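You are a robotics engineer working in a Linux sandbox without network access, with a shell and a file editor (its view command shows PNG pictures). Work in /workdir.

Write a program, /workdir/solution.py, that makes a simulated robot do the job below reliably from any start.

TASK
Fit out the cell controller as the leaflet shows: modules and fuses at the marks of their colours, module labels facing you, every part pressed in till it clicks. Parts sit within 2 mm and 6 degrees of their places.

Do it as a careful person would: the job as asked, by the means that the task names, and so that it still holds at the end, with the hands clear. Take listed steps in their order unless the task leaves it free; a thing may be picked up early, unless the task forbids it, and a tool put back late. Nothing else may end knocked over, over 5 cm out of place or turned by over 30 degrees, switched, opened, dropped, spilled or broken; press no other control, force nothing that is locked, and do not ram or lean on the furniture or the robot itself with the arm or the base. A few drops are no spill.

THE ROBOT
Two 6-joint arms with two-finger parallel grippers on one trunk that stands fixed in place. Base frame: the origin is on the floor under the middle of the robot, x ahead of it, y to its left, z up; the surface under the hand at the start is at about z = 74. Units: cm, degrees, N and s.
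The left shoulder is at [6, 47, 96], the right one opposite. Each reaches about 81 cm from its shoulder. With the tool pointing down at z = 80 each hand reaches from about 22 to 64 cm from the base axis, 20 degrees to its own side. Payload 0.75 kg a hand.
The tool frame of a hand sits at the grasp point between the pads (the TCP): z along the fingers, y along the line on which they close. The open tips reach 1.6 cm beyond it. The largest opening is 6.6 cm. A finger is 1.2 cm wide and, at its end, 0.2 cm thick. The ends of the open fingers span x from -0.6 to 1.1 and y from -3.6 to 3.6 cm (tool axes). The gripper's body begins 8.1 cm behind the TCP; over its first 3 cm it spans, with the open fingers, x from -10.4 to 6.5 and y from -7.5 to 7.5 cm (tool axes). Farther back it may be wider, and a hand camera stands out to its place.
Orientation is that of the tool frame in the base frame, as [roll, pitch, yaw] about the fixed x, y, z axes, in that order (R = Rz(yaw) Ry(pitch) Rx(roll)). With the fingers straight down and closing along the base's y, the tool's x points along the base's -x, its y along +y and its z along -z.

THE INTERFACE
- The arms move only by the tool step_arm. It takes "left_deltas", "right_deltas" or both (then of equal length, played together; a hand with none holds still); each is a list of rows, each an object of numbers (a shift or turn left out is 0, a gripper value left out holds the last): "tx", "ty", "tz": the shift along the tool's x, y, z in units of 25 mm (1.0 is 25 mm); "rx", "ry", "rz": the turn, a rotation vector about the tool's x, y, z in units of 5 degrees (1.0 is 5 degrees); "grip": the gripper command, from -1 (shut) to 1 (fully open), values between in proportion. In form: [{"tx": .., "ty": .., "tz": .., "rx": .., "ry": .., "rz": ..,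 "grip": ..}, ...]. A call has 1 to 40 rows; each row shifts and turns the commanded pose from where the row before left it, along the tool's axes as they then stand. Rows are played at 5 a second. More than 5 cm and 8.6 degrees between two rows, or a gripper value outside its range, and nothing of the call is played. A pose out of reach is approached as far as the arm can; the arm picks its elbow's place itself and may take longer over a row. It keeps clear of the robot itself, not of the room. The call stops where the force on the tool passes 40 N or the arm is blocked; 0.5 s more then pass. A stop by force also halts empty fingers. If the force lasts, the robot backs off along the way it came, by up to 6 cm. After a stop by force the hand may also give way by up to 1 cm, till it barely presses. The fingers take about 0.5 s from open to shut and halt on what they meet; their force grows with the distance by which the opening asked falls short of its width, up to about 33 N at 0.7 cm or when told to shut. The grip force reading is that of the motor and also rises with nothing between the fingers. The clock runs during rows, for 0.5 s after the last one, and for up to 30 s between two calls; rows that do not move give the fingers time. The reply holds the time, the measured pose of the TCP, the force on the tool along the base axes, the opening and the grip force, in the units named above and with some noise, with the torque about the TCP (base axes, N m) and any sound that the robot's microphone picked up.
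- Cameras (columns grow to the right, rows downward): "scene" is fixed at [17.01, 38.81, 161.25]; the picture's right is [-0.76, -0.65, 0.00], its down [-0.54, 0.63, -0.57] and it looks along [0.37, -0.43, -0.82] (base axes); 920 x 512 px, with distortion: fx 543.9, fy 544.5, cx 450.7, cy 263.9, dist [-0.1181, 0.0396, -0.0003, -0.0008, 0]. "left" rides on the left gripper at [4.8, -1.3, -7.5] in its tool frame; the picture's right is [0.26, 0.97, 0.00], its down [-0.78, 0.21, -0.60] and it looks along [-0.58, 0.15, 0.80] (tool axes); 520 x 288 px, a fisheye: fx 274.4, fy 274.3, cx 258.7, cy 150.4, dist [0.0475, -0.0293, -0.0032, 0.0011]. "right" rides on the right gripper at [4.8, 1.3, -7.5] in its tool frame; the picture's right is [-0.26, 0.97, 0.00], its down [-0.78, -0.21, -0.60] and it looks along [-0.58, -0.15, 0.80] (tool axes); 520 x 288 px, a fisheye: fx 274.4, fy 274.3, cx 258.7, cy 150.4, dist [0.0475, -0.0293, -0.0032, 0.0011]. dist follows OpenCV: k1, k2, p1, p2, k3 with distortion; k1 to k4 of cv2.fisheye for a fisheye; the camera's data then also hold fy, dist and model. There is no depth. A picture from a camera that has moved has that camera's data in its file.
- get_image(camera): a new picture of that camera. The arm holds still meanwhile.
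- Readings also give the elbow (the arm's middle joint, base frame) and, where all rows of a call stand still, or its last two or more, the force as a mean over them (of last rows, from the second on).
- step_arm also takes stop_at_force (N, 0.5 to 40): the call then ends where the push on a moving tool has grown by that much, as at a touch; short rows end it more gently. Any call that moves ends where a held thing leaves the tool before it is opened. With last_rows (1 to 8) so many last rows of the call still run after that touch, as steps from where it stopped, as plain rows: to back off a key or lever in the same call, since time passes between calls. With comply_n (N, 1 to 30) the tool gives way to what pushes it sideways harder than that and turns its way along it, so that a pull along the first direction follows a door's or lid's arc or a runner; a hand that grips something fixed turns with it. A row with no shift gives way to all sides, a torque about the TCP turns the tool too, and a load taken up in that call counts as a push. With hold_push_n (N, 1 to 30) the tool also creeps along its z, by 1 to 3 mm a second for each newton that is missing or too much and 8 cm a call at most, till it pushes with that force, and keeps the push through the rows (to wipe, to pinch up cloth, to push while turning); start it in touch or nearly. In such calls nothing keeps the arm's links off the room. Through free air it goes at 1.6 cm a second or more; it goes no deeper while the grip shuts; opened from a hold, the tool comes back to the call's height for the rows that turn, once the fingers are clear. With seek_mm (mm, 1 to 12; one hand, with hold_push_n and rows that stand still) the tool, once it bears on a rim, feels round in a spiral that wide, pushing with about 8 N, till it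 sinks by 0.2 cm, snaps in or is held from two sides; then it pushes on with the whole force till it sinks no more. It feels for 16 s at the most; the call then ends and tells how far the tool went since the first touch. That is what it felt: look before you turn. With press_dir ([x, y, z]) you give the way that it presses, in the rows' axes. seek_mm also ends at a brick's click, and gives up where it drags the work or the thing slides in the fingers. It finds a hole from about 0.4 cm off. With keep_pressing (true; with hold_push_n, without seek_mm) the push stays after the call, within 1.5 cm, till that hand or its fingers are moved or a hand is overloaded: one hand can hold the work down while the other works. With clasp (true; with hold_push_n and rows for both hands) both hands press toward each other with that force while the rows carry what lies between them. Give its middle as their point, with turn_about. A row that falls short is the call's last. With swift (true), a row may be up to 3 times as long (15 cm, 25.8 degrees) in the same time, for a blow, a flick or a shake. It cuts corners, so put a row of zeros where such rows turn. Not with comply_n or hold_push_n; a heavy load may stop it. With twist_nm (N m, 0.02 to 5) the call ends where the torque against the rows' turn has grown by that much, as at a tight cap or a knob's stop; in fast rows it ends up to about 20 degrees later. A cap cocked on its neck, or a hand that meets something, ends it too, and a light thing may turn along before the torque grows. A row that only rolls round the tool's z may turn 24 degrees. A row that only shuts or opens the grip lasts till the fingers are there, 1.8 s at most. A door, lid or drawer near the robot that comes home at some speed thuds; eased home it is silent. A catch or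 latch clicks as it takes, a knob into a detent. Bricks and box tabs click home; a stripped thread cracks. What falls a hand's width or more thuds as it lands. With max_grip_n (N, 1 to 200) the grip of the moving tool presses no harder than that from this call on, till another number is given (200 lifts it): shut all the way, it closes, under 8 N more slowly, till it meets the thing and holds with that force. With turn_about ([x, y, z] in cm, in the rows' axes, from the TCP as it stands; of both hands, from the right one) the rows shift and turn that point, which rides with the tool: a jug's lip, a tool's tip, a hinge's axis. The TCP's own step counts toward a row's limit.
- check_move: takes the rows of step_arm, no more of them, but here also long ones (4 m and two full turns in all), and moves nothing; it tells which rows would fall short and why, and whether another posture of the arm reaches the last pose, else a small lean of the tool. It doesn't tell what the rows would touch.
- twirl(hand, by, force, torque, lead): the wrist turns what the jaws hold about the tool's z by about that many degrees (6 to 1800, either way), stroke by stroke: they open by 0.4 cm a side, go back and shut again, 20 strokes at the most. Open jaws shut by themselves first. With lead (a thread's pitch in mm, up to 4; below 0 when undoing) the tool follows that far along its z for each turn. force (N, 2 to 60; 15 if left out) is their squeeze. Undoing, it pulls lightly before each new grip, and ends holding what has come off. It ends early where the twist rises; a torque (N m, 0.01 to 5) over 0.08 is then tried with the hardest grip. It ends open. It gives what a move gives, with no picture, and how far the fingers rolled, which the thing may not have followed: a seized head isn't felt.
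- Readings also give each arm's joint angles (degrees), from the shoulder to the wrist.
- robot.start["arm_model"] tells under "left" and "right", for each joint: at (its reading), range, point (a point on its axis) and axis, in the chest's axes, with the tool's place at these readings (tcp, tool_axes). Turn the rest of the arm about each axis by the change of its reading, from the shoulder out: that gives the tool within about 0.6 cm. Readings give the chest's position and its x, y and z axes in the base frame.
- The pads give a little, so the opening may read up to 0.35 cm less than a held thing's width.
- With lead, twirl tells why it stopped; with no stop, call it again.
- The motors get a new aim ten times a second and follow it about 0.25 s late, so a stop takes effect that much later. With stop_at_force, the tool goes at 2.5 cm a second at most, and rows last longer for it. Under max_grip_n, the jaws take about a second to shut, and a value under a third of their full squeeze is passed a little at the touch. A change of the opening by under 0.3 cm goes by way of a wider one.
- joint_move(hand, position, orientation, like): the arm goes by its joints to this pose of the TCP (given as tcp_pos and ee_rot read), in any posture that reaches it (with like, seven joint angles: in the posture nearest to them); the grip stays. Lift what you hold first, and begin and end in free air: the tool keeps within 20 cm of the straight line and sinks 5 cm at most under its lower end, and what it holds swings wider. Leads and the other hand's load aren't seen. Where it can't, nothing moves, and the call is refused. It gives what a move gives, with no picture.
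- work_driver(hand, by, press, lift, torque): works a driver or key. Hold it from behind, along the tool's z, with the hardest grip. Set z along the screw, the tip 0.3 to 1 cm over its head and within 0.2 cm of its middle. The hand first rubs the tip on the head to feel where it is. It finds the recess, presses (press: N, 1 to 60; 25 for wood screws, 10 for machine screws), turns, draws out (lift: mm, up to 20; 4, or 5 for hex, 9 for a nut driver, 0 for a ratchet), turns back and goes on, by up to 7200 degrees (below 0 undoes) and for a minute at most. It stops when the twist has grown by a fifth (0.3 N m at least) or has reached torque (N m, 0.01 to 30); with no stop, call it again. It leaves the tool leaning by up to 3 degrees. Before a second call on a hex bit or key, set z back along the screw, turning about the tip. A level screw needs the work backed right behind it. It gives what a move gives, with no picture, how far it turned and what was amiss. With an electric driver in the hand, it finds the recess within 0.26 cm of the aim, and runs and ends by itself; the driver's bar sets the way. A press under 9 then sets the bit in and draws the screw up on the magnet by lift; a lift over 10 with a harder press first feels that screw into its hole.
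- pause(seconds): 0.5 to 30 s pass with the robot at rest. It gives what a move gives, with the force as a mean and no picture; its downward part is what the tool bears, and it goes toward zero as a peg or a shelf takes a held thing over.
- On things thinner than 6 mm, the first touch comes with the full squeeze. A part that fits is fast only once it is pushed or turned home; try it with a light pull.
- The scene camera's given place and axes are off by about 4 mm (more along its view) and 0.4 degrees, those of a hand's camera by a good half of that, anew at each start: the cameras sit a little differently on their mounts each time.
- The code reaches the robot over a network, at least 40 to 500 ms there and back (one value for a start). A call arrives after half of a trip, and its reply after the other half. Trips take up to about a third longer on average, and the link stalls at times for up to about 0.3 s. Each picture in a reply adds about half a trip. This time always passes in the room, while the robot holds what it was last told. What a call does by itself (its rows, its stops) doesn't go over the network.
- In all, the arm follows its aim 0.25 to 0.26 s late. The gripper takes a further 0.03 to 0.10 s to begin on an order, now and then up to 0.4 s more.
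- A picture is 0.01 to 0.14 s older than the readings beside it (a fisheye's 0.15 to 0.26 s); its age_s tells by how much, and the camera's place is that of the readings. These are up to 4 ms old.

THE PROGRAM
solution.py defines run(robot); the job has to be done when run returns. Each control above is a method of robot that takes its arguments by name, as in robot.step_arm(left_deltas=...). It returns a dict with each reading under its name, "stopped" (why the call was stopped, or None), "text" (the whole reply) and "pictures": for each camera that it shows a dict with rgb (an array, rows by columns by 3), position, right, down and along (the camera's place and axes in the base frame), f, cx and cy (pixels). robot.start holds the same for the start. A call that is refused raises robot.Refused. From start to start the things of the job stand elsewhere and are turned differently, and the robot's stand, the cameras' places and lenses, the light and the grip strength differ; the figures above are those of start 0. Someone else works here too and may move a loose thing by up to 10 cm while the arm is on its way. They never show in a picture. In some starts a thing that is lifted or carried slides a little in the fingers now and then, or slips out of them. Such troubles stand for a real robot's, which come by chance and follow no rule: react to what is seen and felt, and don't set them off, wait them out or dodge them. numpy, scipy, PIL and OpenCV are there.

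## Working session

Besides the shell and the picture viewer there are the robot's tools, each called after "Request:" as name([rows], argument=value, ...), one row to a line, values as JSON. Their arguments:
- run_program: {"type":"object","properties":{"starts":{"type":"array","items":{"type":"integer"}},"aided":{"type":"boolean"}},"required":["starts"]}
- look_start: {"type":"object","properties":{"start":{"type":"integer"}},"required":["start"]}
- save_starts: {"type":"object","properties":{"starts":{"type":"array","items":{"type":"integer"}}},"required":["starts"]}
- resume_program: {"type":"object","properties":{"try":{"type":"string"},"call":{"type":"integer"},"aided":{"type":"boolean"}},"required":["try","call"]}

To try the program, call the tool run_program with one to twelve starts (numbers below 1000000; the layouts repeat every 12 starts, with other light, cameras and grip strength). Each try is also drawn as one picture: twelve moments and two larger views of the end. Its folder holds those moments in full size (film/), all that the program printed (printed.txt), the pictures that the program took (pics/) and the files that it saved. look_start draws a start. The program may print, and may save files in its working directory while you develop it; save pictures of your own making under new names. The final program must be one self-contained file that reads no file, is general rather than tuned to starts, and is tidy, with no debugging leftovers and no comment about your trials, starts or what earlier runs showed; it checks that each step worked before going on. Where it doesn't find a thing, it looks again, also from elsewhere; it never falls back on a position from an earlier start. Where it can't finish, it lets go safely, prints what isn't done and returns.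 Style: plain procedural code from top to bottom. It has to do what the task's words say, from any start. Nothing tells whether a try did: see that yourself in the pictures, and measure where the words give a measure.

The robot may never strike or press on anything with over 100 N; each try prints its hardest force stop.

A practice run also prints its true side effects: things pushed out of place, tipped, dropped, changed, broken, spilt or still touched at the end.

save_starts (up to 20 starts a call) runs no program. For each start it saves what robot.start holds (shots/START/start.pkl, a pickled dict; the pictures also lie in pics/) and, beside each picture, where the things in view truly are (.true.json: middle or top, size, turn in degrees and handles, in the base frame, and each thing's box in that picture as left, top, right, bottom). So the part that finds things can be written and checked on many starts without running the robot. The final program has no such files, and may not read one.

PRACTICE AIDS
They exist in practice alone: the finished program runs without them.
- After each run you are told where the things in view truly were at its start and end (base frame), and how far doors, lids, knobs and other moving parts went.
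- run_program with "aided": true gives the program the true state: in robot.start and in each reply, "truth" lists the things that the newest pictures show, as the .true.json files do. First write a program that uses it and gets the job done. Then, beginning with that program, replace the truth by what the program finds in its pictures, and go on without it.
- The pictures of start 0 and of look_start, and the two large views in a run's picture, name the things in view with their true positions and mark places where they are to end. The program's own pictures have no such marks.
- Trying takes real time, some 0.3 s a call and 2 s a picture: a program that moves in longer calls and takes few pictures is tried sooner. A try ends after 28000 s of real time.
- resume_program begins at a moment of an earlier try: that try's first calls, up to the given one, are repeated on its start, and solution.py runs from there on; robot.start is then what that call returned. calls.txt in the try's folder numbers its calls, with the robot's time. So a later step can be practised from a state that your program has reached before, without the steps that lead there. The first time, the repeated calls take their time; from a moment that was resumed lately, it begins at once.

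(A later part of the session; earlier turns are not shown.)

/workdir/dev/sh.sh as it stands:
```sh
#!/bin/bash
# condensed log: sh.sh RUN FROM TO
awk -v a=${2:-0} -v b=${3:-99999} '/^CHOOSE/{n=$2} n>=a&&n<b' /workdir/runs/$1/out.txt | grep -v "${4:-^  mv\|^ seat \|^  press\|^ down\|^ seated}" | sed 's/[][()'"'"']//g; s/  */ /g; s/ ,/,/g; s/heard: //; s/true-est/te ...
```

```bash
cd /workdir; cat src/h_handle.py src/i_insert.py src/j_main.py
```

```text
# ---------------------------------------------------------------- picking up and setting down

SAFE_HEIGHT = 8.0       # over the bench, where the fingertips pass above every loose part


def review_neighbours(cell, view, part):
    """Measures the loose things round a part anew, so that all of them share the errors of one view."""
    for thing in loose_parts(cell):
        if thing is not part and np.linalg.norm(middle_of(thing) - middle_of(part)) < 10:
            others = [other for other in cell['things'] if other is not thing]
            again = refit(view, thing, others, reaches=(8, 5, 3, 2))
            if again['quality'] > 0.7 and again['count'] > 40:
                thing['pose'] = again['pose']


def spot_part(cell, arm, part):
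    """Looks at a loose part from close by. Tells whether it still stands about where it was known to."""
    view = look(cell, arm)
    others = [thing for thing in cell['things'] if thing is not part]
    move = search_edges(view, [part], others, Z, middle_of(part), np.arange(-8, 9, 4) * DEG, (X, Y), 1.0, 17)[1]
    again = refit(view, moved([part], move)[0], others)
    if again['quality'] > 0.65:
        part['pose'] = again['pose']
        review_neighbours(cell, view, part)
        return True
    forget(cell, part)
    note_parts(cell, view, [part['kind']], near=middle_of(part))
    return False


def squared(in_hand, kind):
    """A part's pose in the hand once the pads lie flat on two of its faces."""
    middle = SIZE[kind][2] / 2 * Z
    normal = in_hand[:3, abs(in_hand[1, :3]).argmax()]
    centre = apply(in_hand, middle)
    return nudged(in_hand, np.r_[-centre[1] * Y, np.cross(normal * np.sign(normal[1]), Y)], centre)


def lift(cell, arm, height, pace=1.5, back=0.0):
    """Takes the hand up from a touch. Since a touch may linger, nothing is learnt from that."""
    goal = shifted(tool_of(arm), height * Z - back * X)
    glide(cell, arm, straight(arm, joints_of(arm), goal, 0.7), pace, learn=False)


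def pick(cell, part, plan):
    """Takes a loose part as planned. Tells whether the hand holds it."""
    arm, grasp, width = plan['arm'], plan['grasp'], plan['width']
    tool = part['pose'] @ grasp
    tip = apply(tool, TIP)[2]
    over = apply(part['pose'], box_points(part['kind']))[:, 2].max() + 1.3 - tip
    bring_out(cell, arm)
    arm['grip'] = min(width + 3.0, 6.6) / 3.3 - 1
    hover = shifted(tool, max(over + 0.7, cell['table'] + SAFE_HEIGHT - tip) * Z)
    travel(cell, arm, joints_for(arm, hover))
    if not spot_part(cell, arm, part):
        return False
    tool = part['pose'] @ grasp
    gap = widest_gap(cell, arm, tool, width, [part])
    if not gap or joint_room(arm, joints_for(arm, tool)) < 2 * DEG:
        return False
    arm['grip'] = min(width + 2 * gap, 6.6) / 3.3 - 1
    settle(cell, arm, shifted(tool, over * Z), 0.1 + 0.15 * gap, 0.4)
    glide(cell, arm, straight(arm, joints_of(arm), tool), 0.8, learn=False)
    if tool_of(arm)[2, 3] < tool[2, 3] + 0.6:
        settle(cell, arm, tool, 0.3, 0.2, 2)
        before = tool_of(arm)
        set_opening(cell, arm, 0, 4)
        if width - 0.5 < arm['opening'] < width + 0.2:
            part['in_hand'] = squared(inverse(before) @ part['pose'], part['kind'])
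            forget(cell, part)
            arm['held'], part['width'] = part, width
            lift(cell, arm, 3.0, 0.8)
            return True
        set_opening(cell, arm, width + 2 * gap)
    lift(cell, arm, over + 1)
    return False


def measure_hold(cell, arm, view):
    """Measures how the held part lies in the fingers, where it may have slid. Gives the fit."""
    part, tool = arm['held'], tool_of(arm)
    part['pose'], tip, axes = tool @ part['in_hand'], apply(tool, TIP), tool[:3, :3]
    closing, sight = axes[:, 1], unit(tip - view['camera'][:3, 3])
    ways = closing, unit(np.cross(closing, sight))
    spread = np.array([0.25, 0.15, 0.25, 1.0 * DEG, 2.0 * DEG, 1.0 * DEG])

    def fit_near(move, looseness):
        angles = np.array([0, -3, 3]) * DEG
        move = search_edges(view, moved([part], move), [], closing, tip, angles, ways, 0.4, 17)[1] @ move
        return fit_edges(view, [part], cell['things'], tip, spread * looseness, (4, 3, 2, 2), move, axes)

    fits = [fit_edges(view, [part], cell['things'], tip, spread, (8, 5, 3, 2, 2), axes=axes), fit_near(np.eye(4), 1)]
    fit = max(fits, key=lambda each: each['share'])
    if fit['share'] < 0.75:
        move = search_edges(view, [part], [], closing, tip, np.arange(-32, 33, 4) * DEG, axes.T[::2], 1.2, 21)[1]
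        slid = fit_near(move, [3, 1, 3, 1, 6, 1])
        if slid['share'] > max(0.7, fit['share'] + 0.15) and slid['count'] > fit['count']:
            fit = slid
    if fit['share'] > 0.5:
        depth = (apply(fit['move'], tip) - tip) @ sight
        end_on = abs(part['pose'][:3, 2] @ sight) > 0.93        # such a view hardly tells how near the part is
        part['pose'] = shifted(fit['move'] @ part['pose'], end_on * (np.clip(depth, -0.12, 0.12) - depth) * sight)
        part['in_hand'] = inverse(tool) @ part['pose']
    return fit


def carry_over(cell, arm, goal):
    """Carries the held part to a pose in free air."""
    travel(cell, arm, joints_for(arm, goal @ inverse(arm['held']['in_hand'])))


def measure_seat(cell, arm, view, job):
    """Where a seat lies as this view shows it."""
    fixed = [thing for thing in cell['things'] if 'merit' not in thing]
    others = loose_parts(cell) + [arm['held']] * bool(arm['held'])
    seat = cell['plate']['pose'] @ job['seat']
    move = search_edges(view, fixed, others, Z, seat[:3, 3], [0.0], (X, Y), 1.0, 17)[1]
    fit = fit_edges(view, fixed, others, seat[:3, 3], [0.5, 0.5, 0.3] + [0.5 * DEG] * 3, (8, 5, 3, 2, 2), move)
    move = fit['move'] if fit['share'] > 0.4 else np.eye(4)
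    hosts = [thing for thing in fixed if thing['kind'] == job['host']]
    if hosts:
        others += moved([thing for thing in fixed if thing is not hosts[0]], move)
        spread = [0.07, 0.07, 0.04] + [0.5 * DEG] * 3
        fit = fit_edges(view, moved(hosts, move), others, apply(move, seat[:3, 3]), spread, (4, 3, 2))
        move = fit['move'] @ move if fit['share'] > 0.5 else move
    return move @ seat


# ---------------------------------------------------------------- inserting

def entry_pose(arm, kind, seat, tilt, beyond, depth):
    """A part's pose on its way into a socket, with the corner of its foot that is nearest the shoulder going first.

    `tilt` is the share of the full tilt, `beyond` how far that corner is aimed past the socket's two walls,
    and `depth` how far below the rim.
    """
    way, foot = np.array([-1, -arm['sign'], 0]), np.array([*FEET[kind], 0])
    lean = np.clip(0.26 / foot[:2], 4 * DEG, 9 * DEG)
    rotation = turn(np.array([-way[1] * lean[1], way[0] * lean[0], 0]), tilt)
    return seat @ pose(way * (foot / 2 + 0.05 + beyond) + (DEPTHS[kind] - depth) * Z, rotation) @ pose(-way * foot / 2)


def move_part(cell, arm, goal, pace, learn=False):
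    """Takes the held part straight to a pose."""
    glide(cell, arm, straight(arm, joints_of(arm), goal @ inverse(arm['held']['in_hand'])), pace, learn=learn)


def held_pose(arm):
    return tool_of(arm) @ arm['held']['in_hand']


def sunk(arm, seat):
    """How far the lowest corner of the held part's foot is below the rim."""
    kind = arm['held']['kind']
    corners = grid_points([-0.5, 0.5], [-0.5, 0.5], [0]) * [*FEET[kind], 0]
    return DEPTHS[kind] - apply(inverse(seat) @ held_pose(arm), corners)[:, 2].min()


def enter(cell, arm, seat, inside):
    """Sets a corner of the foot into the socket, draws it against the walls and rights the part."""
    kind = arm['held']['kind']
    near = entry_pose(arm, kind, seat, 1, -inside, -0.5)
    for _ in range(3):
        move_part(cell, arm, near, 0.8, learn=True)
        if np.hypot(*difference(held_pose(arm), near)[:2]) < 0.17:
            break
    move_part(cell, arm, entry_pose(arm, kind, seat, 1, -inside, 0.45), 0.3)
    touch = sunk(arm, seat)
    for tilt, beyond, depth in ((0.85, 0.15, 0.75), (0.7, 0.35, 0.85), (0.55, 0.55, 0.9)):
        move_part(cell, arm, entry_pose(arm, kind, seat, tilt, beyond, depth), 0.2)
        if sunk(arm, seat) > max(touch + 0.25, 0.3):
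            break
    move_part(cell, arm, entry_pose(arm, kind, seat, 0, beyond / 2, 0.85), 0.25)
    move_part(cell, arm, entry_pose(arm, kind, seat, 0, -0.05, 0.9), 0.25)
    if kind == 'fibre' and sunk(arm, seat) > 0.4:
        move_part(cell, arm, entry_pose(arm, kind, seat, 0, -0.05, 2.0), 0.3)


def press(cell, arm):
    """Presses the fingertips straight down, and once more and harder if nothing clicks."""
    rest = arm['command'].copy()
    lever = jacobian(arm, joints_of(arm), apply(tool_of(arm), TIP))[2] / 100
    for force in (13, 22):
        play(cell, arm, rest - np.outer([0.25, 0.5, 0.75, 1, 1, 1, 0.6, 0.3, 0], force * lever / STIFFNESS))
        if cell['sounds'][-1:] == ['snap'] or cell['sounds'][-2:] == ['snap', 'pop']:
            return


def let_go(cell, arm, gap, thing):
    """Opens the fingers where the held part stands, notes it as `thing` and takes the hand up."""
    part = arm['held']
    glide(cell, arm, [joints_of(arm)], 0.5, learn=False)
    top = apply(held_pose(arm), box_points(part['kind']))[:, 2].max()
    arm['held'] = None
    cell['things'].append(thing)
    set_opening(cell, arm, part['width'] + 2 * gap)
    lift(cell, arm, top + 2.5 - apply(tool_of(arm), TIP)[2], 0.8)


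def grip_suits(cell, arm, job):
    """Whether the part, as it lies in the fingers now, can be brought into its seat."""
    part = arm['held']
    seat = shifted(cell['plate']['pose'] @ job['seat'], (DEPTHS[job['kind']] - 0.6) * Z)
    q = joints_for(arm, seat @ inverse(part['in_hand']))
    return joint_room(arm, q) > 2 * DEG and clearance(cell, arm, q, part['width']) > -0.05


def insert(cell, arm, job, gap):
    """Puts the held part into its seat, presses it home and lets go. Tells whether it is in.

    A transceiver is let go half way down its cage, since the arm cannot follow it to the end.
    """
    kind, seat = job['kind'], cell['plate']['pose'] @ job['seat']
    carry_over(cell, arm, entry_pose(arm, kind, seat, 1, -0.25, -1.8))
    for attempt, inside in enumerate((0.25, 0.3, 0.4, 0.15)):
        move_part(cell, arm, entry_pose(arm, kind, seat, 1, -inside, -1.1), 0.8, learn=True)
        view = look(cell, arm)
        seen = measure_hold(cell, arm, view)['share'] > 0.5
        seat = measure_seat(cell, arm, view, job)
        if not (seen or attempt == 0) or not grip_suits(cell, arm, job):
            return False
        cell['sounds'] = []
        enter(cell, arm, seat, inside)
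        if kind == 'fibre':
            home = sunk(arm, seat) > 0.8
        else:
            press(cell, arm)
            home = 'snap' in cell['sounds'] and sunk(arm, seat) > (0.3 if job['host'] else -0.2)
        if home and np.hypot(*difference(held_pose(arm), seat)[:2]) < 0.65:
            job['part'] = dict(kind=kind, pose=cell['plate']['pose'] @ job['seat'])
            job['clicked'] = kind != 'fibre' and cell['sounds'][-1:] == ['snap']
            let_go(cell, arm, gap, job['part'])
            return True
        lift(cell, arm, max(0, sunk(arm, seat)) + 1.8, 0.5)
    return False


def set_down(cell, arm, goal, gap):
    """Stands the held part on the bench."""
    carry_over(cell, arm, shifted(goal, 1.8 * Z))
    measure_hold(cell, arm, look(cell, arm))
    move_part(cell, arm, shifted(goal, 0.7 * Z), 0.8, learn=True)
    move_part(cell, arm, shifted(goal, -0.45 * Z), 0.3)
    let_go(cell, arm, gap, dict(arm['held'], pose=pose([*held_pose(arm)[:2, 3], goal[2, 3]], goal[:3, :3])))


def put_aside(cell, arm):
    """Sets the held part down on the free place that the arm reaches best."""
    part = arm['held']
    stages, costs = staging_poses(cell, part, True)
    tools = stages @ inverse(part['in_hand'])
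    costs = costs + posture_costs(cell, arm, tools) + 5 * (stages[:, 2, 2] < 0.9)
    for i in np.argsort(costs)[:min(40, np.isfinite(costs).sum())]:
        gap = widest_gap(cell, arm, tools[i], part['width'], [part])
        if gap:
            return set_down(cell, arm, stages[i], gap)
    low = pose(stages[0][:3, 3], held_pose(arm)[:3, :3])
    hanging = np.vstack([apply(low, box_points(part['kind'])), apply(low @ inverse(part['in_hand']), FINGER_POINTS)])
    set_down(cell, arm, shifted(low, (cell['table'] + 0.3 - hanging[:, 2].min()) * Z), 0.7)


# ---------------------------------------------------------------- pressing from above

NOSE = np.array([0.1, 0, 1.55])     # where the shut fingers touch, in the tool frame


def plan_press(cell, job):
    """The arm and the tool's pose on a part for pressing it home; on a module, in front of what it carries."""
    module = job['kind'] in MODULES
    spot = np.array([-2.55 * module, 0, SIZE[job['kind']][2]])
    rotations = [leaning(pitch * DEG, heading * DEG)
                 for pitch in range(40 if module else 15, 61, 5) for heading in range(-60, 61, 15)]
    grasps = np.array([pose(spot - R @ NOSE, R) for R in rotations])
    tools = cell['plate']['pose'] @ job['seat'] @ grasps
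    costs = np.array([posture_costs(cell, arm, tools) + 0.5 * (arm is not cell['out']) for arm in cell['arms']])
    for i in np.argsort(costs, axis=None)[:np.isfinite(costs).sum()]:
        arm, tool = cell['arms'][i // len(tools)], tools[i % len(tools)]
        if clearance(cell, arm, joints_for(arm, shifted(tool, 0.8 * Z)), 0.1) > 0.3:
            return arm, grasps[i % len(tools)]
    raise RuntimeError('no arm can press the ' + job['name'])


def press_home(cell, job):
    """Presses on a part in its seat with the shut fingers, no harder than it takes to make it click."""
    arm, grasp = plan_press(cell, job)
    back = 1.0 * (job['kind'] in MODULES)
    bring_out(cell, arm)
    arm['grip'], cell['sounds'] = -0.97, []
    travel(cell, arm, joints_for(arm, shifted(cell['plate']['pose'] @ job['seat'] @ grasp, 3.2 * Z - 0.7 * back * X)))
    for _ in range(3):
        tool = measure_seat(cell, arm, look(cell, arm), job) @ grasp
        if back:
            glide(cell, arm, straight(arm, joints_of(arm), shifted(tool, 1.3 * Z - 0.5 * X)), 1.0)
        settle(cell, arm, shifted(tool, 1.0 * Z - 0.1 * back * X), 0.15, 0.4)
        glide(cell, arm, straight(arm, joints_of(arm), shifted(tool, -0.05 * Z)), 0.3, learn=False)
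        miss = apply(tool_of(arm), NOSE) - apply(tool, NOSE)
        on_it = np.hypot(*miss[:2]) < 0.6 and miss[2] < 1.0
        if on_it and 'snap' not in cell['sounds']:
            press(cell, arm)
        lift(cell, arm, 3.2, 0.8, back)
        if on_it or cell['sounds']:
            return


def unlatched(cell):
    """How many of the parts in their seats have not clicked in, or have come unlatched since."""
    return sum(job['part'] is not None for job in cell['jobs']) - cell['latched']


def secure(cell, latest, accepted, reach):
    """Presses the parts within reach of the latest one, the likeliest first, till only `accepted` are unlatched.

    A push on a plug or a transceiver unlatches its module, so these come late and their module follows.
    """
    fitted = [job for job in cell['jobs'] if job['part']]
    away = {job['name']: np.linalg.norm((job['seat'] - latest['seat'])[:2, 3]) for job in fitted}
    delay = {job['name']: 6 * job['clicked'] * (job is latest or bool(job['host'])) for job in fitted}
    queue = sorted((job for job in fitted if away[job['name']] < reach),
                   key=lambda job: away[job['name']] + delay[job['name']])
    queue.insert(2, queue[0])
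    for _ in range(len(queue) + 8):
        if unlatched(cell) <= accepted or not queue:
            return
        job = queue.pop(0)
        press_home(cell, job)
        job['clicked'] |= 'snap' in cell['sounds']
        if 'pop' in cell['sounds']:
            hosts = [other for other in fitted if other['kind'] == job['host']]
            queue[:0] = hosts or [job] + [other for other in fitted if other['host'] == job['kind']]


# ---------------------------------------------------------------- the job

KINDS = ('power', 'network', 'drive', 'safety', 'holder', 'fibre', 'relay', 'plug', 'red', 'blue')


def take_stock(cell):
    """Calibrates each arm and lets it look over its half of the bench."""
    for arm in cell['arms'][::-1]:
        calibrate(cell, arm)
        survey(cell, arm, KINDS)
    del cell['zones']['unseen']
    fence_leaflet(cell)


def lacking(cell, kind):
    """Whether fewer parts of a kind are known to lie about than are still to be fitted."""
    kinds = PALE if kind in PALE else [kind]
    return (sum(len(loose_parts(cell, each)) for each in kinds)
            < sum(job['kind'] in kinds and job['part'] is None for job in cell['jobs']))


def search(cell, kind):
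    """Looks for a missing part, standing or fallen: where it was last, and then all over the bench."""
    near = cell.get('last_place', cell['plate']['pose'][:3, 3]) * [1, 1, 0] + (cell['table'] + 2) * Z
    arms = sorted(cell['arms'], key=lambda arm: np.linalg.norm(arm['shoulder'] - near))
    spots = [(arm, near + step) for arm in arms for step in (-3 * X, 7 * Y - 8 * X, -7 * Y - 8 * X)]
    spots += [(arm, spot) for shift in (0, 5) for arm in arms for spot in survey_spots(cell, arm, shift)]
    for arm, spot in spots:
        view = look_at(cell, arm, spot, 28, grip=-0.95) if lacking(cell, kind) else None
        for fallen in (False, True) if view else ():
            if lacking(cell, kind):
                note_parts(cell, view, ['holder'] * (kind == 'fibre') + [kind], fallen)
    fence_leaflet(cell)


def choose(cell, job):
    """The next part to move, and the plan for it.

    That is the part which is easiest to bring to the job's seat, unless a small part stands
    behind the backplane: the modules would bar the way to it, so it is fetched forward first.
    """
    plate = cell['plate']['pose']
    built = dict(cell, things=[], zones=dict(cell['zones'], modules=zone(plate, [0, -11.8, 0, 7.3, 11.8, 10])))
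    for later in cell['jobs'][:len(MODULES) - 1:-1] if job['kind'] in MODULES else ():
        for part in loose_parts(cell, later['kind']):
            barred = apply(inverse(plate), middle_of(part))[0] > 3 and not within_reach(built, part)
            plan = barred and plan_move(cell, part, plate @ later['seat'], direct=False)
            if plan:
                return plan, part
    plans = [(plan_move(cell, part, plate @ job['seat']), part) for part in loose_parts(cell, job['kind'])]
    return min(((plan, part) for plan, part in plans if plan), key=lambda pair: pair[0]['cost'], default=(None, None))


def recover(cell):
    """After a stop: draws the hand up, and sets down what it still holds."""
    arm = cell['out']
    if arm is None:
        return
    if arm['held']:
        cell['last_place'] = held_pose(arm)[:3, 3]
    lift(cell, arm, 5.0, 0.8)
    anchor(cell, arm)
    if arm['held'] and abs(arm['opening'] - arm['held']['width']) < 0.6:
        put_aside(cell, arm)
    arm['held'] = None


def fit_part(cell, job):
    """Brings a part to its seat, in as many legs and attempts as that takes."""
    stopped, searches, accepted = False, 0, max(0, unlatched(cell))
    for _ in range(12):
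        try:
            if stopped:
                recover(cell)
            stopped = False
            if job['part'] is not None:
                return secure(cell, job, accepted, 10)
            if lacking(cell, job['kind']) and searches < 4:
                search(cell, job['kind'])
                searches += 1 + 2 * lacking(cell, job['kind'])
            plan, part = choose(cell, job)
            if plan is None:
                return
            cell['last_place'] = middle_of(part)
            if not pick(cell, part, plan):
                continue
            if not plan['final']:
                set_down(cell, plan['arm'], plan['goal'], plan['gaps'][1])
            elif not insert(cell, plan['arm'], job, plan['gaps'][1]):
                put_aside(cell, plan['arm'])
        except (RuntimeError, cell['robot'].Refused) as error:
            print('%s: %s' % (job['name'], error))
            stopped = True
    if stopped:
        recover(cell)


def work(cell):
    """Fits the parts in the leaflet's order, and comes back once to those that did not go in."""
    for job in cell['jobs'] * 2:
        hosts = [other['part'] for other in cell['jobs'] if other['kind'] == job['host']]
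        if job['part'] is None and all(hosts):
            fit_part(cell, job)
    if unlatched(cell) > 0:
        secure(cell, min(cell['jobs'], key=lambda job: (job['part'] is None, job['clicked'])), 0, np.inf)


def withdraw(cell):
    """Leaves the hands empty and clear of the work."""
    try:
        if cell['out'] and cell['out']['held']:
            recover(cell)
        if cell['out']:
            park(cell, cell['out'])
    except (RuntimeError, cell['robot'].Refused) as error:
        print('while withdrawing:', error)


def run(robot):
    cell = make_cell(robot)
    try:
        open_cell(cell)
        take_stock(cell)
        work(cell)
    except (RuntimeError, robot.Refused) as error:
        print('gave up:', error)
    withdraw(cell)
    for job in cell['jobs']:
        if job['part'] is None:
            print('not fitted:', job['name'])
    if unlatched(cell) > 0:
        print('parts in their seats that were not heard to click:', unlatched(cell))
```

```bash
cd /workdir; ls runs | tail -12; ls runs/022_start8 | grep -v '^[sv][0-9]\|^cell' | head -30; cat dev/tr.py; cat dev/dbg.py; ls dev
```

```text
017_start4
018_start4
019_start4
020_start4
021_start0
021_start3
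022_start1
022_start2
022_start5
022_start6
022_start7
022_start8
calls.txt
end.pkl
film
film.png
glides.pkl
out.txt
pics
printed.txt
solution.py
trace()
import pickle,time,sys
np.set_printoptions(linewidth=200,suppress=True,precision=2)
OUT=[None]
def P(*a):
    if OUT[0] is None: OUT[0]=open('out.txt','a')
    print(' '.join(map(str,a)).replace('np.float64','').replace('array','').replace('step_arm ',''),file=OUT[0],flush=True)
VIEWS=[]
def overlay(view,targets,others=(),s=2):
    im=cv2.resize(np.ascontiguousarray(view['rgb'][:,:,::-1]),None,fx=s,fy=s,interpolation=cv2.INTER_CUBIC)
    if len(targets):
        for u in visible_edges(view,list(targets),list(others),side=0.4)['pixels']: cv2.circle(im,tuple(np.rint((u+.5)*s-.5).astype(int)),1 if s>2 else 0,(255,0,255),-1)
    return im
def slim(view): return {k:v for k,v in view.items() if isinstance(k,str) and k not in('image','open','labels')}
def dump(cell,name):
    pickle.dump({k:v for k,v in cell.items() if k!='robot'},open(name,'wb'))
def wrap(name,after):
    f=globals()[name]
    def g(*a,**k):
        t=time.process_time();r=f(*a,**k);after(r,time.process_time()-t,*a,**k);return r
    globals()[name]=g
NCALL=[0];CAP=[1100];LAST={}
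class Spy:
    def __init__(s,r,n=0): s.r=r;s.start=r.start;s.Refused=r.Refused;NCALL[0]=n
    def __getattr__(s,k):
        def f(**kw):
            r=getattr(s.r,k)(**kw);NCALL[0]+=1
            if NCALL[0]>CAP[0]: raise ValueError('cap')
            if r.get('truth'): LAST['truth']=r['truth']
            if 'time_s' in r: LAST['t']=r['time_s']
            extra=[l for l in r['text'].split('\n') if l and not l.startswith(('time_s','left_','right_','chest','left joints','right joints'))]
            if extra and k!='get_image': P('  #',NCALL[0],k,' | '.join(extra)[:400])
            return r
        return f
def load(robot,name,n=0):
    cell=pickle.load(open('/workdir/runs/'+name,'rb'));cell['robot']=Spy(robot,n);return cell
def tpose(t): return pose([*t['centre'][:2],t['foot_top_z'][0]],turn(Z,(t['yaw']+90)*DEG))
def stock(cell):
    return '; '.join(f"{t['kind']} {t['pose'][0,3]:.1f} {t['pose'][1,3]:.1f} {yaw_of(t['pose'])/DEG:.0f} q{t['quality']:.2f} n{t['count']}" for t in sorted(loose_parts(cell),key=lambda t:t['kind']))
def save(view,name,targets=(),others=()):
    cv2.imwrite(name+'.png',overlay(view,targets,others));pickle.dump(slim(view),open(name+'.pkl','wb'))
def d6(A,B): return difference(A,B)/[.1,.1,.1,DEG,DEG,DEG]
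def true_of(part):
    m=middle_of(part);L=[t for t in LAST.get('truth',[]) if np.linalg.norm(t['centre']-m)<1.5]
    if not L: return ''
    t=min(L,key=lambda t:np.linalg.norm(t['centre']-m));return f"true-est {(t['centre']-m)*10} tilt {t.get('tilt')}/{lean_of(part['pose'])/DEG:.0f}"
def trace():
    def corner(arm,seat):
        k=arm['held']['kind'];return d6(held_pose(arm),seat)
    S={}
    def mp(r,t,cell,arm,goal,pace,learn=False):
        if 'seat' in S and arm['held']:
            k=arm['held']['kind'];way=np.array([-1,-arm['sign'],0]);c=way*[*FEET[k],0]/2;w=apply(S['seat'],c+way*.05+DEPTHS[k]*Z)
            P('  mv',NCALL[0],'aim',((apply(goal,c)-w)*10*(way+Z)).round(1),'at',((apply(held_pose(arm),c)-w)*10*(way+Z)).round(1),'rot',d6(held_pose(arm),S['seat'])[3:].round(1),'F',arm['force'])
    wrap('move_part',mp)
    def ms(r,t,cell,arm,view,job):
        S['seat']=r;P(' seat',NCALL[0],d6(r,cell['plate']['pose']@job['seat']));mv=r@inverse(cell['plate']['pose']@job['seat'])
        save(view,f's{NCALL[0]}',[arm['held']]*bool(arm['held'])+moved([t for t in cell['things'] if 'merit' not in t],mv))
    wrap('measure_seat',ms)
    mh=measure_hold
    def mh2(cell,arm,view):
        old=arm['held']['in_hand'];view['prior']=(arm['side'],arm['held']['kind'],old,arm['opening']);f=mh(cell,arm,view);T=tool_of(arm);P(' hold',NCALL[0],round(f['share'],2),f['count'],d6(T@arm['held']['in_hand'],T@old),true_of(arm['held']));return f
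    globals()['measure_hold']=mh2
    wrap('choose',lambda r,t,cell,job:(S.pop('seat',0),dump(cell,f'cell{NCALL[0]}.pkl'),P('CHOOSE',NCALL[0],LAST.get('t'),time.strftime('%H:%M'),job['name'],round(t,1),r[0] and (r[0]['arm']['side'],r[0]['final'],round(np.arccos(min(1,-(r[1]['pose']@r[0]['grasp'])[2,2]))/DEG),float(r[0]['width']),np.array(r[0]['gaps']),apply(r[0]['grasp'],TIP),r[1]['pose'][:3,3],r[0]['goal'][:3,3],round(r[0]['cost'],1)))))
    wrap('pick',lambda r,t,cell,part,plan:P(' pick',NCALL[0],r,plan['arm']['opening'],r and apply(inverse(part['in_hand']),TIP)))
    wrap('spot_part',lambda r,t,cell,arm,part:P(' spot',NCALL[0],r,part['pose'][:3,3],round(yaw_of(part['pose'])/DEG,1),round(t,1)))
    lg=let_go
    def lg2(cell,arm,gap,thing):
        if 'seat' in S:
            P(' seated',d6(held_pose(arm),S['seat']))
            if SEATED:
                v=look(cell,arm);v['tool']=tool_of(arm);v['opening']=arm['opening'];v['part']=dict(arm['held'],pose=held_pose(arm));v['seat']=S['seat'];save(v,f'z{NCALL[0]}_'+arm['held']['kind'])
        lg(cell,arm,gap,thing)
    globals()['let_go']=lg2
    wrap('insert',lambda r,t,cell,arm,job,gap:(S.pop('seat',0),P('RESULT',job['name'],r,cell['sounds'],unlatched(cell))))
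    wrap('press_home',lambda r,t,cell,job:P('REPRESS',NCALL[0],job['name'],cell['sounds'],unlatched(cell)))
    wrap('search',lambda r,t,cell,kind:P('SEARCH',NCALL[0],kind,round(t),lacking(cell,kind),[(p['pose'][:3,3],p['pose'][2,:3],round(p['quality'],2)) for p in loose_parts(cell,kind)]))
    wrap('take_stock',lambda r,t,cell:P('STOCK',NCALL[0],round(t),cell['plate']['pose'][:3,3],[a['offset']/DEG for a in cell['arms']],stock(cell)))
    wrap('press',lambda r,t,cell,arm:P('  press',NCALL[0],arm['held'] and 'seat' in S and d6(held_pose(arm),S['seat']),'q1',(arm['read'][1]/DEG).round(1)))
    wrap('grip_suits',lambda r,t,cell,arm,job:r or P(' UNSUITED'))
    wrap('set_down',lambda r,t,cell,arm,goal,gap:P(' down',NCALL[0],cell['things'][-1]['pose'][:3,3]))
    def lk(v,t,cell,arm=None):
        v['truth']=LAST.get('truth');v['n']=NCALL[0]
        if arm: v['tool']=tool_of(arm);v['opening']=arm['opening'];v['side']=arm['side']
        if sys._getframe(2).f_code.co_name in('look_at','spot_part'): pickle.dump(slim(v),open(f'v{NCALL[0]}.pkl','wb'))
    wrap('look',lk)
    gl=glide
    def gl2(cell,arm,path,pace=3.5,learn=True):
        rec=dict(n=NCALL[0],side=arm['side'],start=arm['read'].copy(),goal=reachable(arm,np.array(path))[-1]-arm['offset'],sag=arm['sag'].copy(),play=arm['play'].copy(),h0=arm['heading'].copy(),c0=arm['command'].copy(),pace=pace,learn=learn,held=arm['held'] and arm['held']['kind'])
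        gl(cell,arm,path,pace,learn);rec.update(h=arm['heading'].copy(),c=arm['command'].copy(),end=arm['read'].copy());pickle.dump(rec,open('glides.pkl','ab'))
    globals()['glide']=gl2
    wrap('withdraw',lambda r,t,cell:(dump(cell,'end.pkl'),P('END',NCALL[0],LAST.get('t'),[j['name'] for j in cell['jobs'] if not j['part']],unlatched(cell))))
    rc=recover
    def rc2(cell): P('RECOVER',NCALL[0]);dump(cell,f'stop{NCALL[0]}.pkl');rc(cell)
    globals()['recover']=rc2
    mc=make_cell
    globals()['make_cell']=lambda robot:mc(Spy(robot))
SEATED=False
def getview(run,n,side,cell,opening):
    import json,glob
    f=glob.glob(f'/workdir/runs/{run}/pics/*_{side}.png');f=sorted(f)[n] if n<0 else [x for x in f if int(x.split('/')[-1].split('_')[0])==n][0];j=json.load(open(f[:-3]+'json'));p=dict(j,rgb=cv2.imread(f)[:,:,::-1].copy())
    arm=cell['arms'][side=='right'];arm['read']=solve_joints(arm,camera_pose(p)@inverse(arm['mount']),arm['read']);T=tool_of(arm)
    return make_view(p,T@mount_of(arm),cell['table'],T,opening)
ba.py
ba2.py
base0.py
col.py
dbg.py
e1.py
e2.py
e3.py
ed.py
ev.py
exp1.py
exp2.py
exp3.py
exp4.py
exp5.py
fake.py
fing.pkl
fing.py
g1.py
g2.py
g3.py
g4.py
geo.py
lib.py
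mont.py
pl.py
pl1.txt
pl2.txt
sh.sh
t1.py
t10.py
t11.py
t12.py
t13.py
t2.py
t3.py
t4.py
t5.py
t6.py
t7.py
t8.py
t9.py
tr.py
vis0.py
z.py
```

```bash
cd /workdir; for s in 1 2 5 6 7 8; do echo "== $s"; grep -c REPRESS runs/022_start$s/out.txt; grep -h "^END\|RECOVER\|SEARCH\|UNSUITED\|RESULT.*False\|pick.*False\|spot.*False" runs/022_start$s/out.txt | cut -c1-200; cat runs/022_start$s/printed.txt; done
```

```text
== 1
8
SEARCH 75 power 11 False [(([52.85, 32.5 , 75.45]), ([0., 1., 0.]), (0.58))]
 pick 94 False 5.03 False
 pick 99 False 5.02 False
 spot 347 False [ 44.58 -19.38  73.97] 14.2 0.2
 pick 347 False 4.72 False
 spot 377 False [ 59.35 -21.37  73.97] -13.8 0.1
 pick 377 False 4.71 False
SEARCH 381 plug 2 False [(([ 53.43, -43.08,  73.99]), ([ 0., -0.,  1.]), (0.83)), (([ 56.18, -25.04,  73.99]), ([0., 0., 1.]), (0.78))]
 spot 523 False [52.85 32.5  75.45] -16.9 0.1
 pick 523 False 6.56 False
SEARCH 525 power 3 False [(([48.33, 40.82, 76.8 ]), ([ 1.,  0., -0.]), (0.62))]
 spot 527 False [48.33 40.82 76.8 ] 88.4 0.3
 pick 527 False 6.02 False
SEARCH 529 power 1 False [(([47.71, 42.09, 76.77]), ([ 1., -0.,  0.]), (0.74))]
 spot 531 False [47.71 42.09 76.77] 87.9 0.6
 pick 531 False 6.01 False
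SEARCH 533 power 2 False [(([49.85, 40.01, 76.77]), ([ 1.,  0., -0.]), (0.62))]
 spot 535 False [49.85 40.01 76.77] -0.3 0.3
 pick 535 False 6.0 False
SEARCH 537 power 2 False [(([33.28,  7.98, 76.74]), ([1., 0., 0.]), (0.99))]
 spot 539 False [33.28  7.98 76.74] 143.1 0.3
 pick 539 False 5.91 False
END 604 1488.3 [] 0
== 2
14
SEARCH 78 power 5 False [(([43.9 ,  2.17, 74.16]), ([ 0., -0.,  1.]), (0.89))]
 spot 374 False [38.24 -5.63 74.15] 0.0 0.1
 pick 374 False 4.75 False
 spot 376 False [41.27 -0.72 74.2 ] 2.0 0.1
 pick 376 False 4.75 False
SEARCH 379 plug 1 False [(([ 40.99, -36.97,  74.15]), ([ 0., -0.,  1.]), (0.81)), (([ 55.79, -23.84,  74.14]), ([ 0., -0.,  1.]), (0.83)), (([ 40.63, -29.61,  74.16]), ([-0., -0.,  1.]), (0.85)), (([4
END 615 1276.5 [] 0
== 5
8
RECOVER 79
SEARCH 83 power 1 False [(([47.67, 12.2 , 73.99]), ([-0.,  0.,  1.]), (0.65))]
 spot 250 False [66.53 17.75 74.5 ] 26.0 0.1
 pick 250 False 4.12 False
SEARCH 372 plug 0 False [(([ 48.88, -24.95,  74.22]), ([-0.,  0.,  1.]), (0.87)), (([ 59.46, -37.94,  74.22]), ([-0., -0.,  1.]), (0.7)), (([ 50.75, -30.07,  73.99]), ([ 0., -0.,  1.]), (0.93)), (([ 3
 spot 550 False [ 43.45 -18.8   74.  ] -8.9 0.1
 pick 550 False 5.15 False
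END 614 1362.7 [] 0
power module: the left arm was stopped: stopped in row 2 (left hand): the held thing left the tool; the commanded pose is now the measured one
== 6
9
 pick 88 False 5.97 False
 pick 518 False 5.21 False
END 580 1358.9 [] 0
== 7
9
 spot 421 False [ 47.6  -20.35  73.99] 7.8 0.2
 pick 421 False 4.77 False
SEARCH 423 plug 0 False [(([ 45.09, -43.35,  73.98]), ([-0., -0.,  1.]), (0.81)), (([ 49.01, -21.3 ,  73.97]), ([0., 0., 1.]), (0.6))]
 spot 568 False [ 70.46 -31.37  73.99] -8.3 0.1
 pick 568 False 4.38 False
END 590 1229.1 [] 0
== 8
11
 spot 514 False [ 69.42 -30.67  73.95] -2.0 0.1
 pick 514 False 5.18 False
END 607 1305.7 [] 0
```

View /workdir/runs/022_start8/film.png

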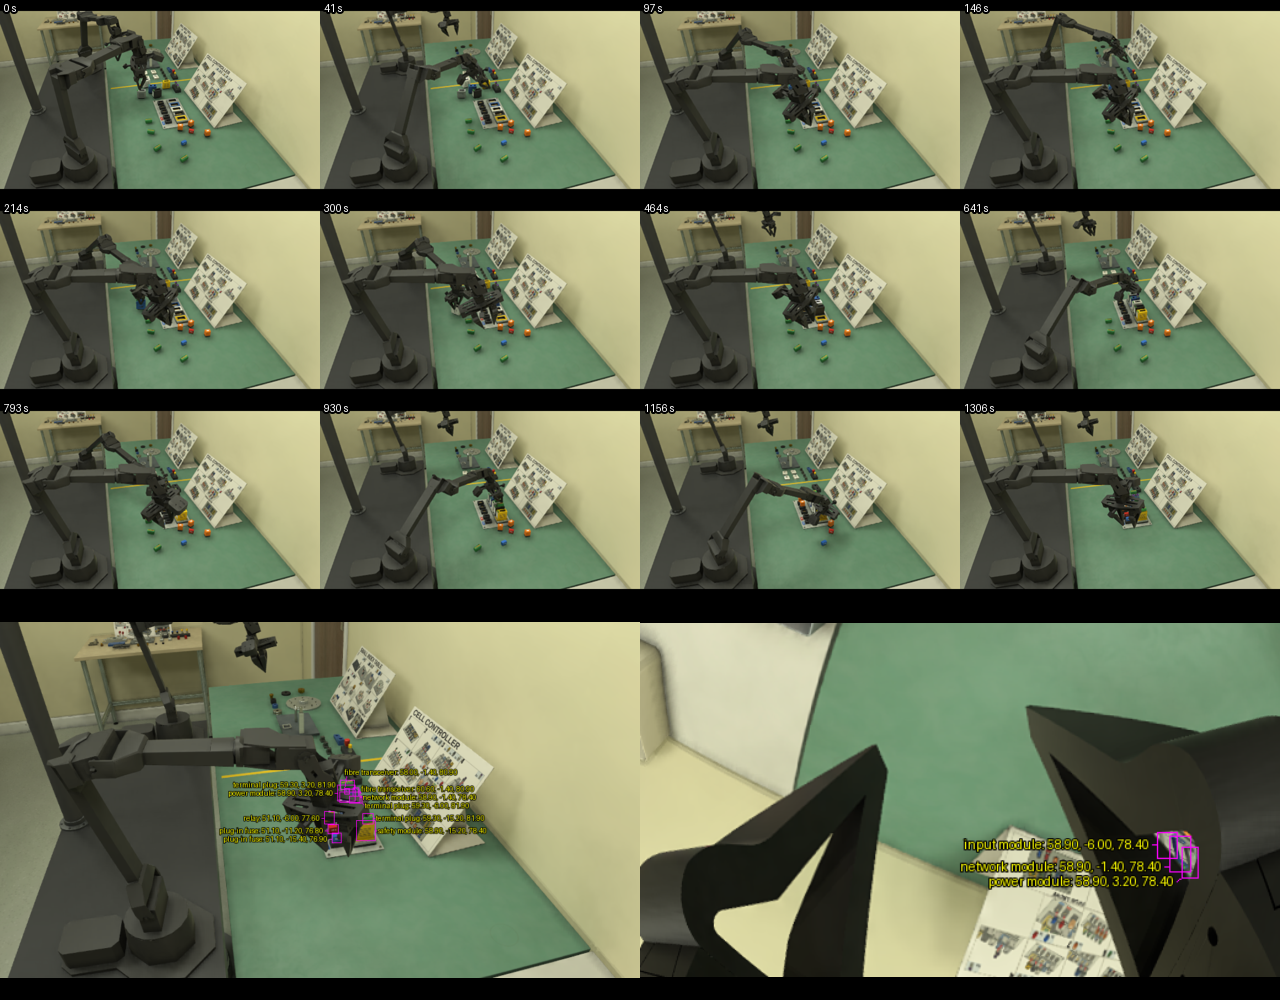

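```bash
cd /workdir; grep STOCK runs/022_start1/out.txt; W=200 dev/sh.sh 022_start1 0 200 | head -70; echo ...; W=200 dev/sh.sh 022_start1 510 700
```

```text
STOCK 70 37 [55.49 -5.75 73.98] [([ 0.82, -0.08,  0.18, -1.13,  0.62,  3.1 ]), ([-0.56, -0.21,  0.11,  2.06, -0.36, -1.38])] blue 59.6 -33.3 -15 q0.86 n29; drive 48.7 10.6 16 q0.93 n112; fibre 67.4 20.6 15 q0.93 n20; fibre 68.4 16.8 15 q0.90 n14; holder 67.9 18.6 15 q0.96 n68; input 50.6 26.3 -18 q0.95 n67; network 43.7 18.7 -28 q0.98 n121; plug 42.2 -32.8 7 q0.75 n46; plug 53.3 -42.6 10 q0.78 n42; plug 59.4 -21.4 -14 q0.84 n31; plug 44.6 -19.4 14 q0.81 n22; red 64.8 -25.1 -2 q0.98 n22; relay 59.1 -28.5 -4 q0.98 n52; relay 43.9 -29.1 -10 q0.96 n51; relay 44.7 -14.2 33 q0.96 n49; safety 59.4 20.8 6 q0.93 n116
STOCK 70 37 55.49 -5.75 73.98 0.82, -0.08, 0.18, -1.13, 0.62, 3.1, -0.56, -0.21, 0.11, 2.06, -0.36, -1.38 blue 59.6 -33.3 -15 q0.86 n29; drive 48.7 10.6 16 q0.93 n112; fibre 67.4 20.6 15 q0.93 n20; fi
SEARCH 75 power 11 False 52.85, 32.5, 75.45, 0., 1., 0., 0.58
CHOOSE 75 184.9 13:53 power module 2.6 None
CHOOSE 75 184.9 13:53 network module 0.7 left, False, 0, 2.98, 1., 1., 0., 0., 4.8, 43.68, 18.73, 74., 38.47, 0.2, 73.98, 11.0
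 spot 78 True 43.66 18.75 73.97 -28.5 0.1
 pick 82 True 2.9 0.05 -0. 4.67
 hold 84 0.87 236 0.18 -0.14 0.71 -0.32 0.21 0.12 te -0.77 -1.8 -0.28 tilt 0/0
CHOOSE 89 227.0 13:53 network module 0.4 right, True, 50, 2.98, 1., 1., -1.6, 0., 5., 38.63, 0.48, 73.98, 58.99, -1.13, 75.33, 5.0
 spot 92 True 38.66 0.49 73.97 -14.5 0.1
 pick 94 False 5.03 False
CHOOSE 94 243.5 13:53 network module 0.4 right, True, 50, 2.98, 1., 1., -1.6, 0., 5., 38.66, 0.49, 73.97, 58.99, -1.13, 75.33, 5.0
 spot 96 True 38.66 0.49 73.96 -14.5 0.1
 pick 99 False 5.02 False
CHOOSE 99 253.2 13:54 network module 0.4 right, True, 50, 2.98, 1., 1., -1.6, 0., 5., 38.66, 0.49, 73.96, 58.99, -1.13, 75.33, 5.0
 spot 101 True 38.66 0.47 73.95 -14.5 0.1
 pick 105 True 2.92 -1.49 0. 4.95
 hold 108 0.92 211 0.35 -0.31 0.75 -0.27 -0.36 0.47 te -0.66 -2.1 0.78 tilt 8/7
 # 117 snap
RESULT network module True snap 0
CHOOSE 120 302.4 13:54 input module 0.9 left, False, 0, 2.98, 1., 1., 0., 0., 4.8, 50.56, 26.27, 74., 34.48, -2.81, 73.98, 9.3
 spot 123 True 50.63 26.29 73.96 -18.2 0.1
 pick 127 True 2.91 0.18 -0. 4.77
 hold 129 0.82 290 -1.09 -0.36 0.3 -0.65 0.86 -0. te -0.31 -0.97 -0.34 tilt 1/1
CHOOSE 134 335.7 13:54 input module 0.6 right, True, 35, 2.98, 1., 0.3, 0., 0., 5.4, 34.62, -2.8, 73.98, 59., -5.73, 75.33, 3.3
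 spot 137 True 34.7 -2.61 73.99 -44.5 0.1
 pick 141 True 2.95 0.01 -0. 5.37
 hold 144 0.83 306 0.13 -1.93 -0.09 -1.74 -0.15 0.03 te -0.95 -0.93 0.12 tilt 8/7
 # 152 snap
RESULT input module True snap 0
CHOOSE 155 390.5 13:55 drive module 0.9 left, False, 0, 2.98, 1., 1., 0., 0., 4.8, 48.65, 10.55, 73.93, 34.48, -2.81, 73.98, 8.7
 spot 158 True 48.66 10.61 73.97 16.1 0.1
 pick 162 True 2.92 -0.04 -0. 4.8 
 hold 164 0.71 213 2.24 -2.09 -0.23 0.02 0.33 0.19 te -0.99 -0.86 0.33 tilt 0/0
CHOOSE 169 425.8 13:55 drive module 0.7 right, True, 20, 2.98, 1., 0.3, 0., 0., 5.4, 34.6, -2.8, 73.98, 59.02, -10.33, 75.33, 2.7
 spot 172 True 34.57 -2.7 74.01 -45.0 0.1
 pick 177 True 2.95 -0.12 -0. 5.49
 hold 180 0.65 170 0.71 -0.9 1.27 -0.7 -1.17 -0.55 te -1.48 -2.04 0.23 tilt 7/8
 # 188 snap
RESULT drive module True snap 0
CHOOSE 191 482.1 13:56 safety module 0.5 left, False, 10, 2.98, 1., 1., 0., 0., 4.8, 59.45, 20.76, 74.05, 34.49, -5.81, 73.98, 7.2
 spot 194 True 59.45 20.76 74.02 6.0 0.1
 pick 198 True 2.94 0.06 0. 4.85
 hold 200 0.87 264 1.36 0.67 1.25 0.74 -1.47 0.45 te -1.86 -1.62 -0.76 tilt 0/2
...
CHOOSE 520 1263.0 14:05 power module 1.1 left, False, 45, 5.57, 0.51, 0.51, 0., 0., 4.8, 52.85, 32.5, 75.45, 38.5, -8.8, 73.98, 16.2
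 spot 523 False 52.85 32.5 75.45 -16.9 0.1
 pick 523 False 6.56 False
SEARCH 525 power 3 False 48.33, 40.82, 76.8, 1., 0., -0., 0.62
CHOOSE 525 1276.8 14:05 power module 0.9 left, False, 45, 2.98, 1., 1., 0., 0., 4.8, 48.33, 40.82, 76.8, 38.45, 6.2, 73.98, 13.3
 spot 527 False 48.33 40.82 76.8 88.4 0.3
 pick 527 False 6.02 False
SEARCH 529 power 1 False 47.71, 42.09, 76.77, 1., -0., 0., 0.74
CHOOSE 529 1290.5 14:06 power module 0.9 left, False, 45, 2.98, 1., 1., 0., 0., 4.8, 47.71, 42.09, 76.77, 38.45, 6.2, 73.98, 13.2
 spot 531 False 47.71 42.09 76.77 87.9 0.6
 pick 531 False 6.01 False
SEARCH 533 power 2 False 49.85, 40.01, 76.77, 1., 0., -0., 0.62
CHOOSE 533 1303.1 14:06 power module 1.0 left, False, 45, 2.98, 1., 1., 0., 0., 4.8, 49.85, 40.01, 76.77, 38.45, 6.2, 73.98, 13.3
 spot 535 False 49.85 40.01 76.77 -0.3 0.3
 pick 535 False 6.0 False
SEARCH 537 power 2 False 33.28, 7.98, 76.74, 1., 0., 0., 0.99
CHOOSE 537 1316.8 14:06 power module 0.5 left, False, 15, 2.98, 1., 1., 0., 0., 4.8, 33.28, 7.98, 76.74, 37.4, 21.2, 73.98, 14.1
 spot 539 False 33.28 7.98 76.74 143.1 0.3
 pick 539 False 5.91 False
CHOOSE 539 1325.5 14:06 power module 0.5 left, True, 50, 2.98, 1., 0.3, -1.6, 0., 5., 36.15, 6.28, 73.99, 58.97, 3.47, 75.33, 5.5
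 spot 541 True 36.02 6.23 73.95 -38.1 0.1
 pick 545 True 2.93 -1.48 -0. 5.09
 hold 548 0.75 236 -0.47 0.89 -0.14 1.09 0.29 0.46 te 0.34 -2.56 0.93 tilt 7/7
 # 559 snap
RESULT power module True snap 0
CHOOSE 562 1383.1 14:07 plug of the power module 0.2 right, False, 0, 1.74, 1., 1., 0., 0., 1.95, 53.43, -43.08, 73.99, 38.48, -2.8, 73.98, 7.6
 spot 565 True 53.37 -43.05 74.13 9.5 0.0
 pick 569 True 1.67 -0.09 -0. 1.91
 hold 571 0.82 106 -0.38 -0.06 -2.57 0.17 0.32 -0.04 te -0.55 -2.31 0.37 tilt 0/0
CHOOSE 576 1418.2 14:07 plug of the power module 0.0 left, True, 45, 1.74, 1., 1., 0., 0., 1.95, 38.74, -2.72, 73.98, 59.38, 3.47, 80.6, 1.6
 spot 579 True 38.65 -2.86 74.11 -0.4 0.0
 pick 583 True 1.67 0.15 0. 2.04
 hold 586 0.93 103 -1.38 -0.34 0.44 0.04 1.94 -0.14 te 0.46 -2.71 -0.05 tilt 10/9
 # 590 pop
 # 591 snap
RESULT plug of the power module True pop, snap 1
 # 602 snap
REPRESS 603 power module snap 0
END 604 1488.3 0
```

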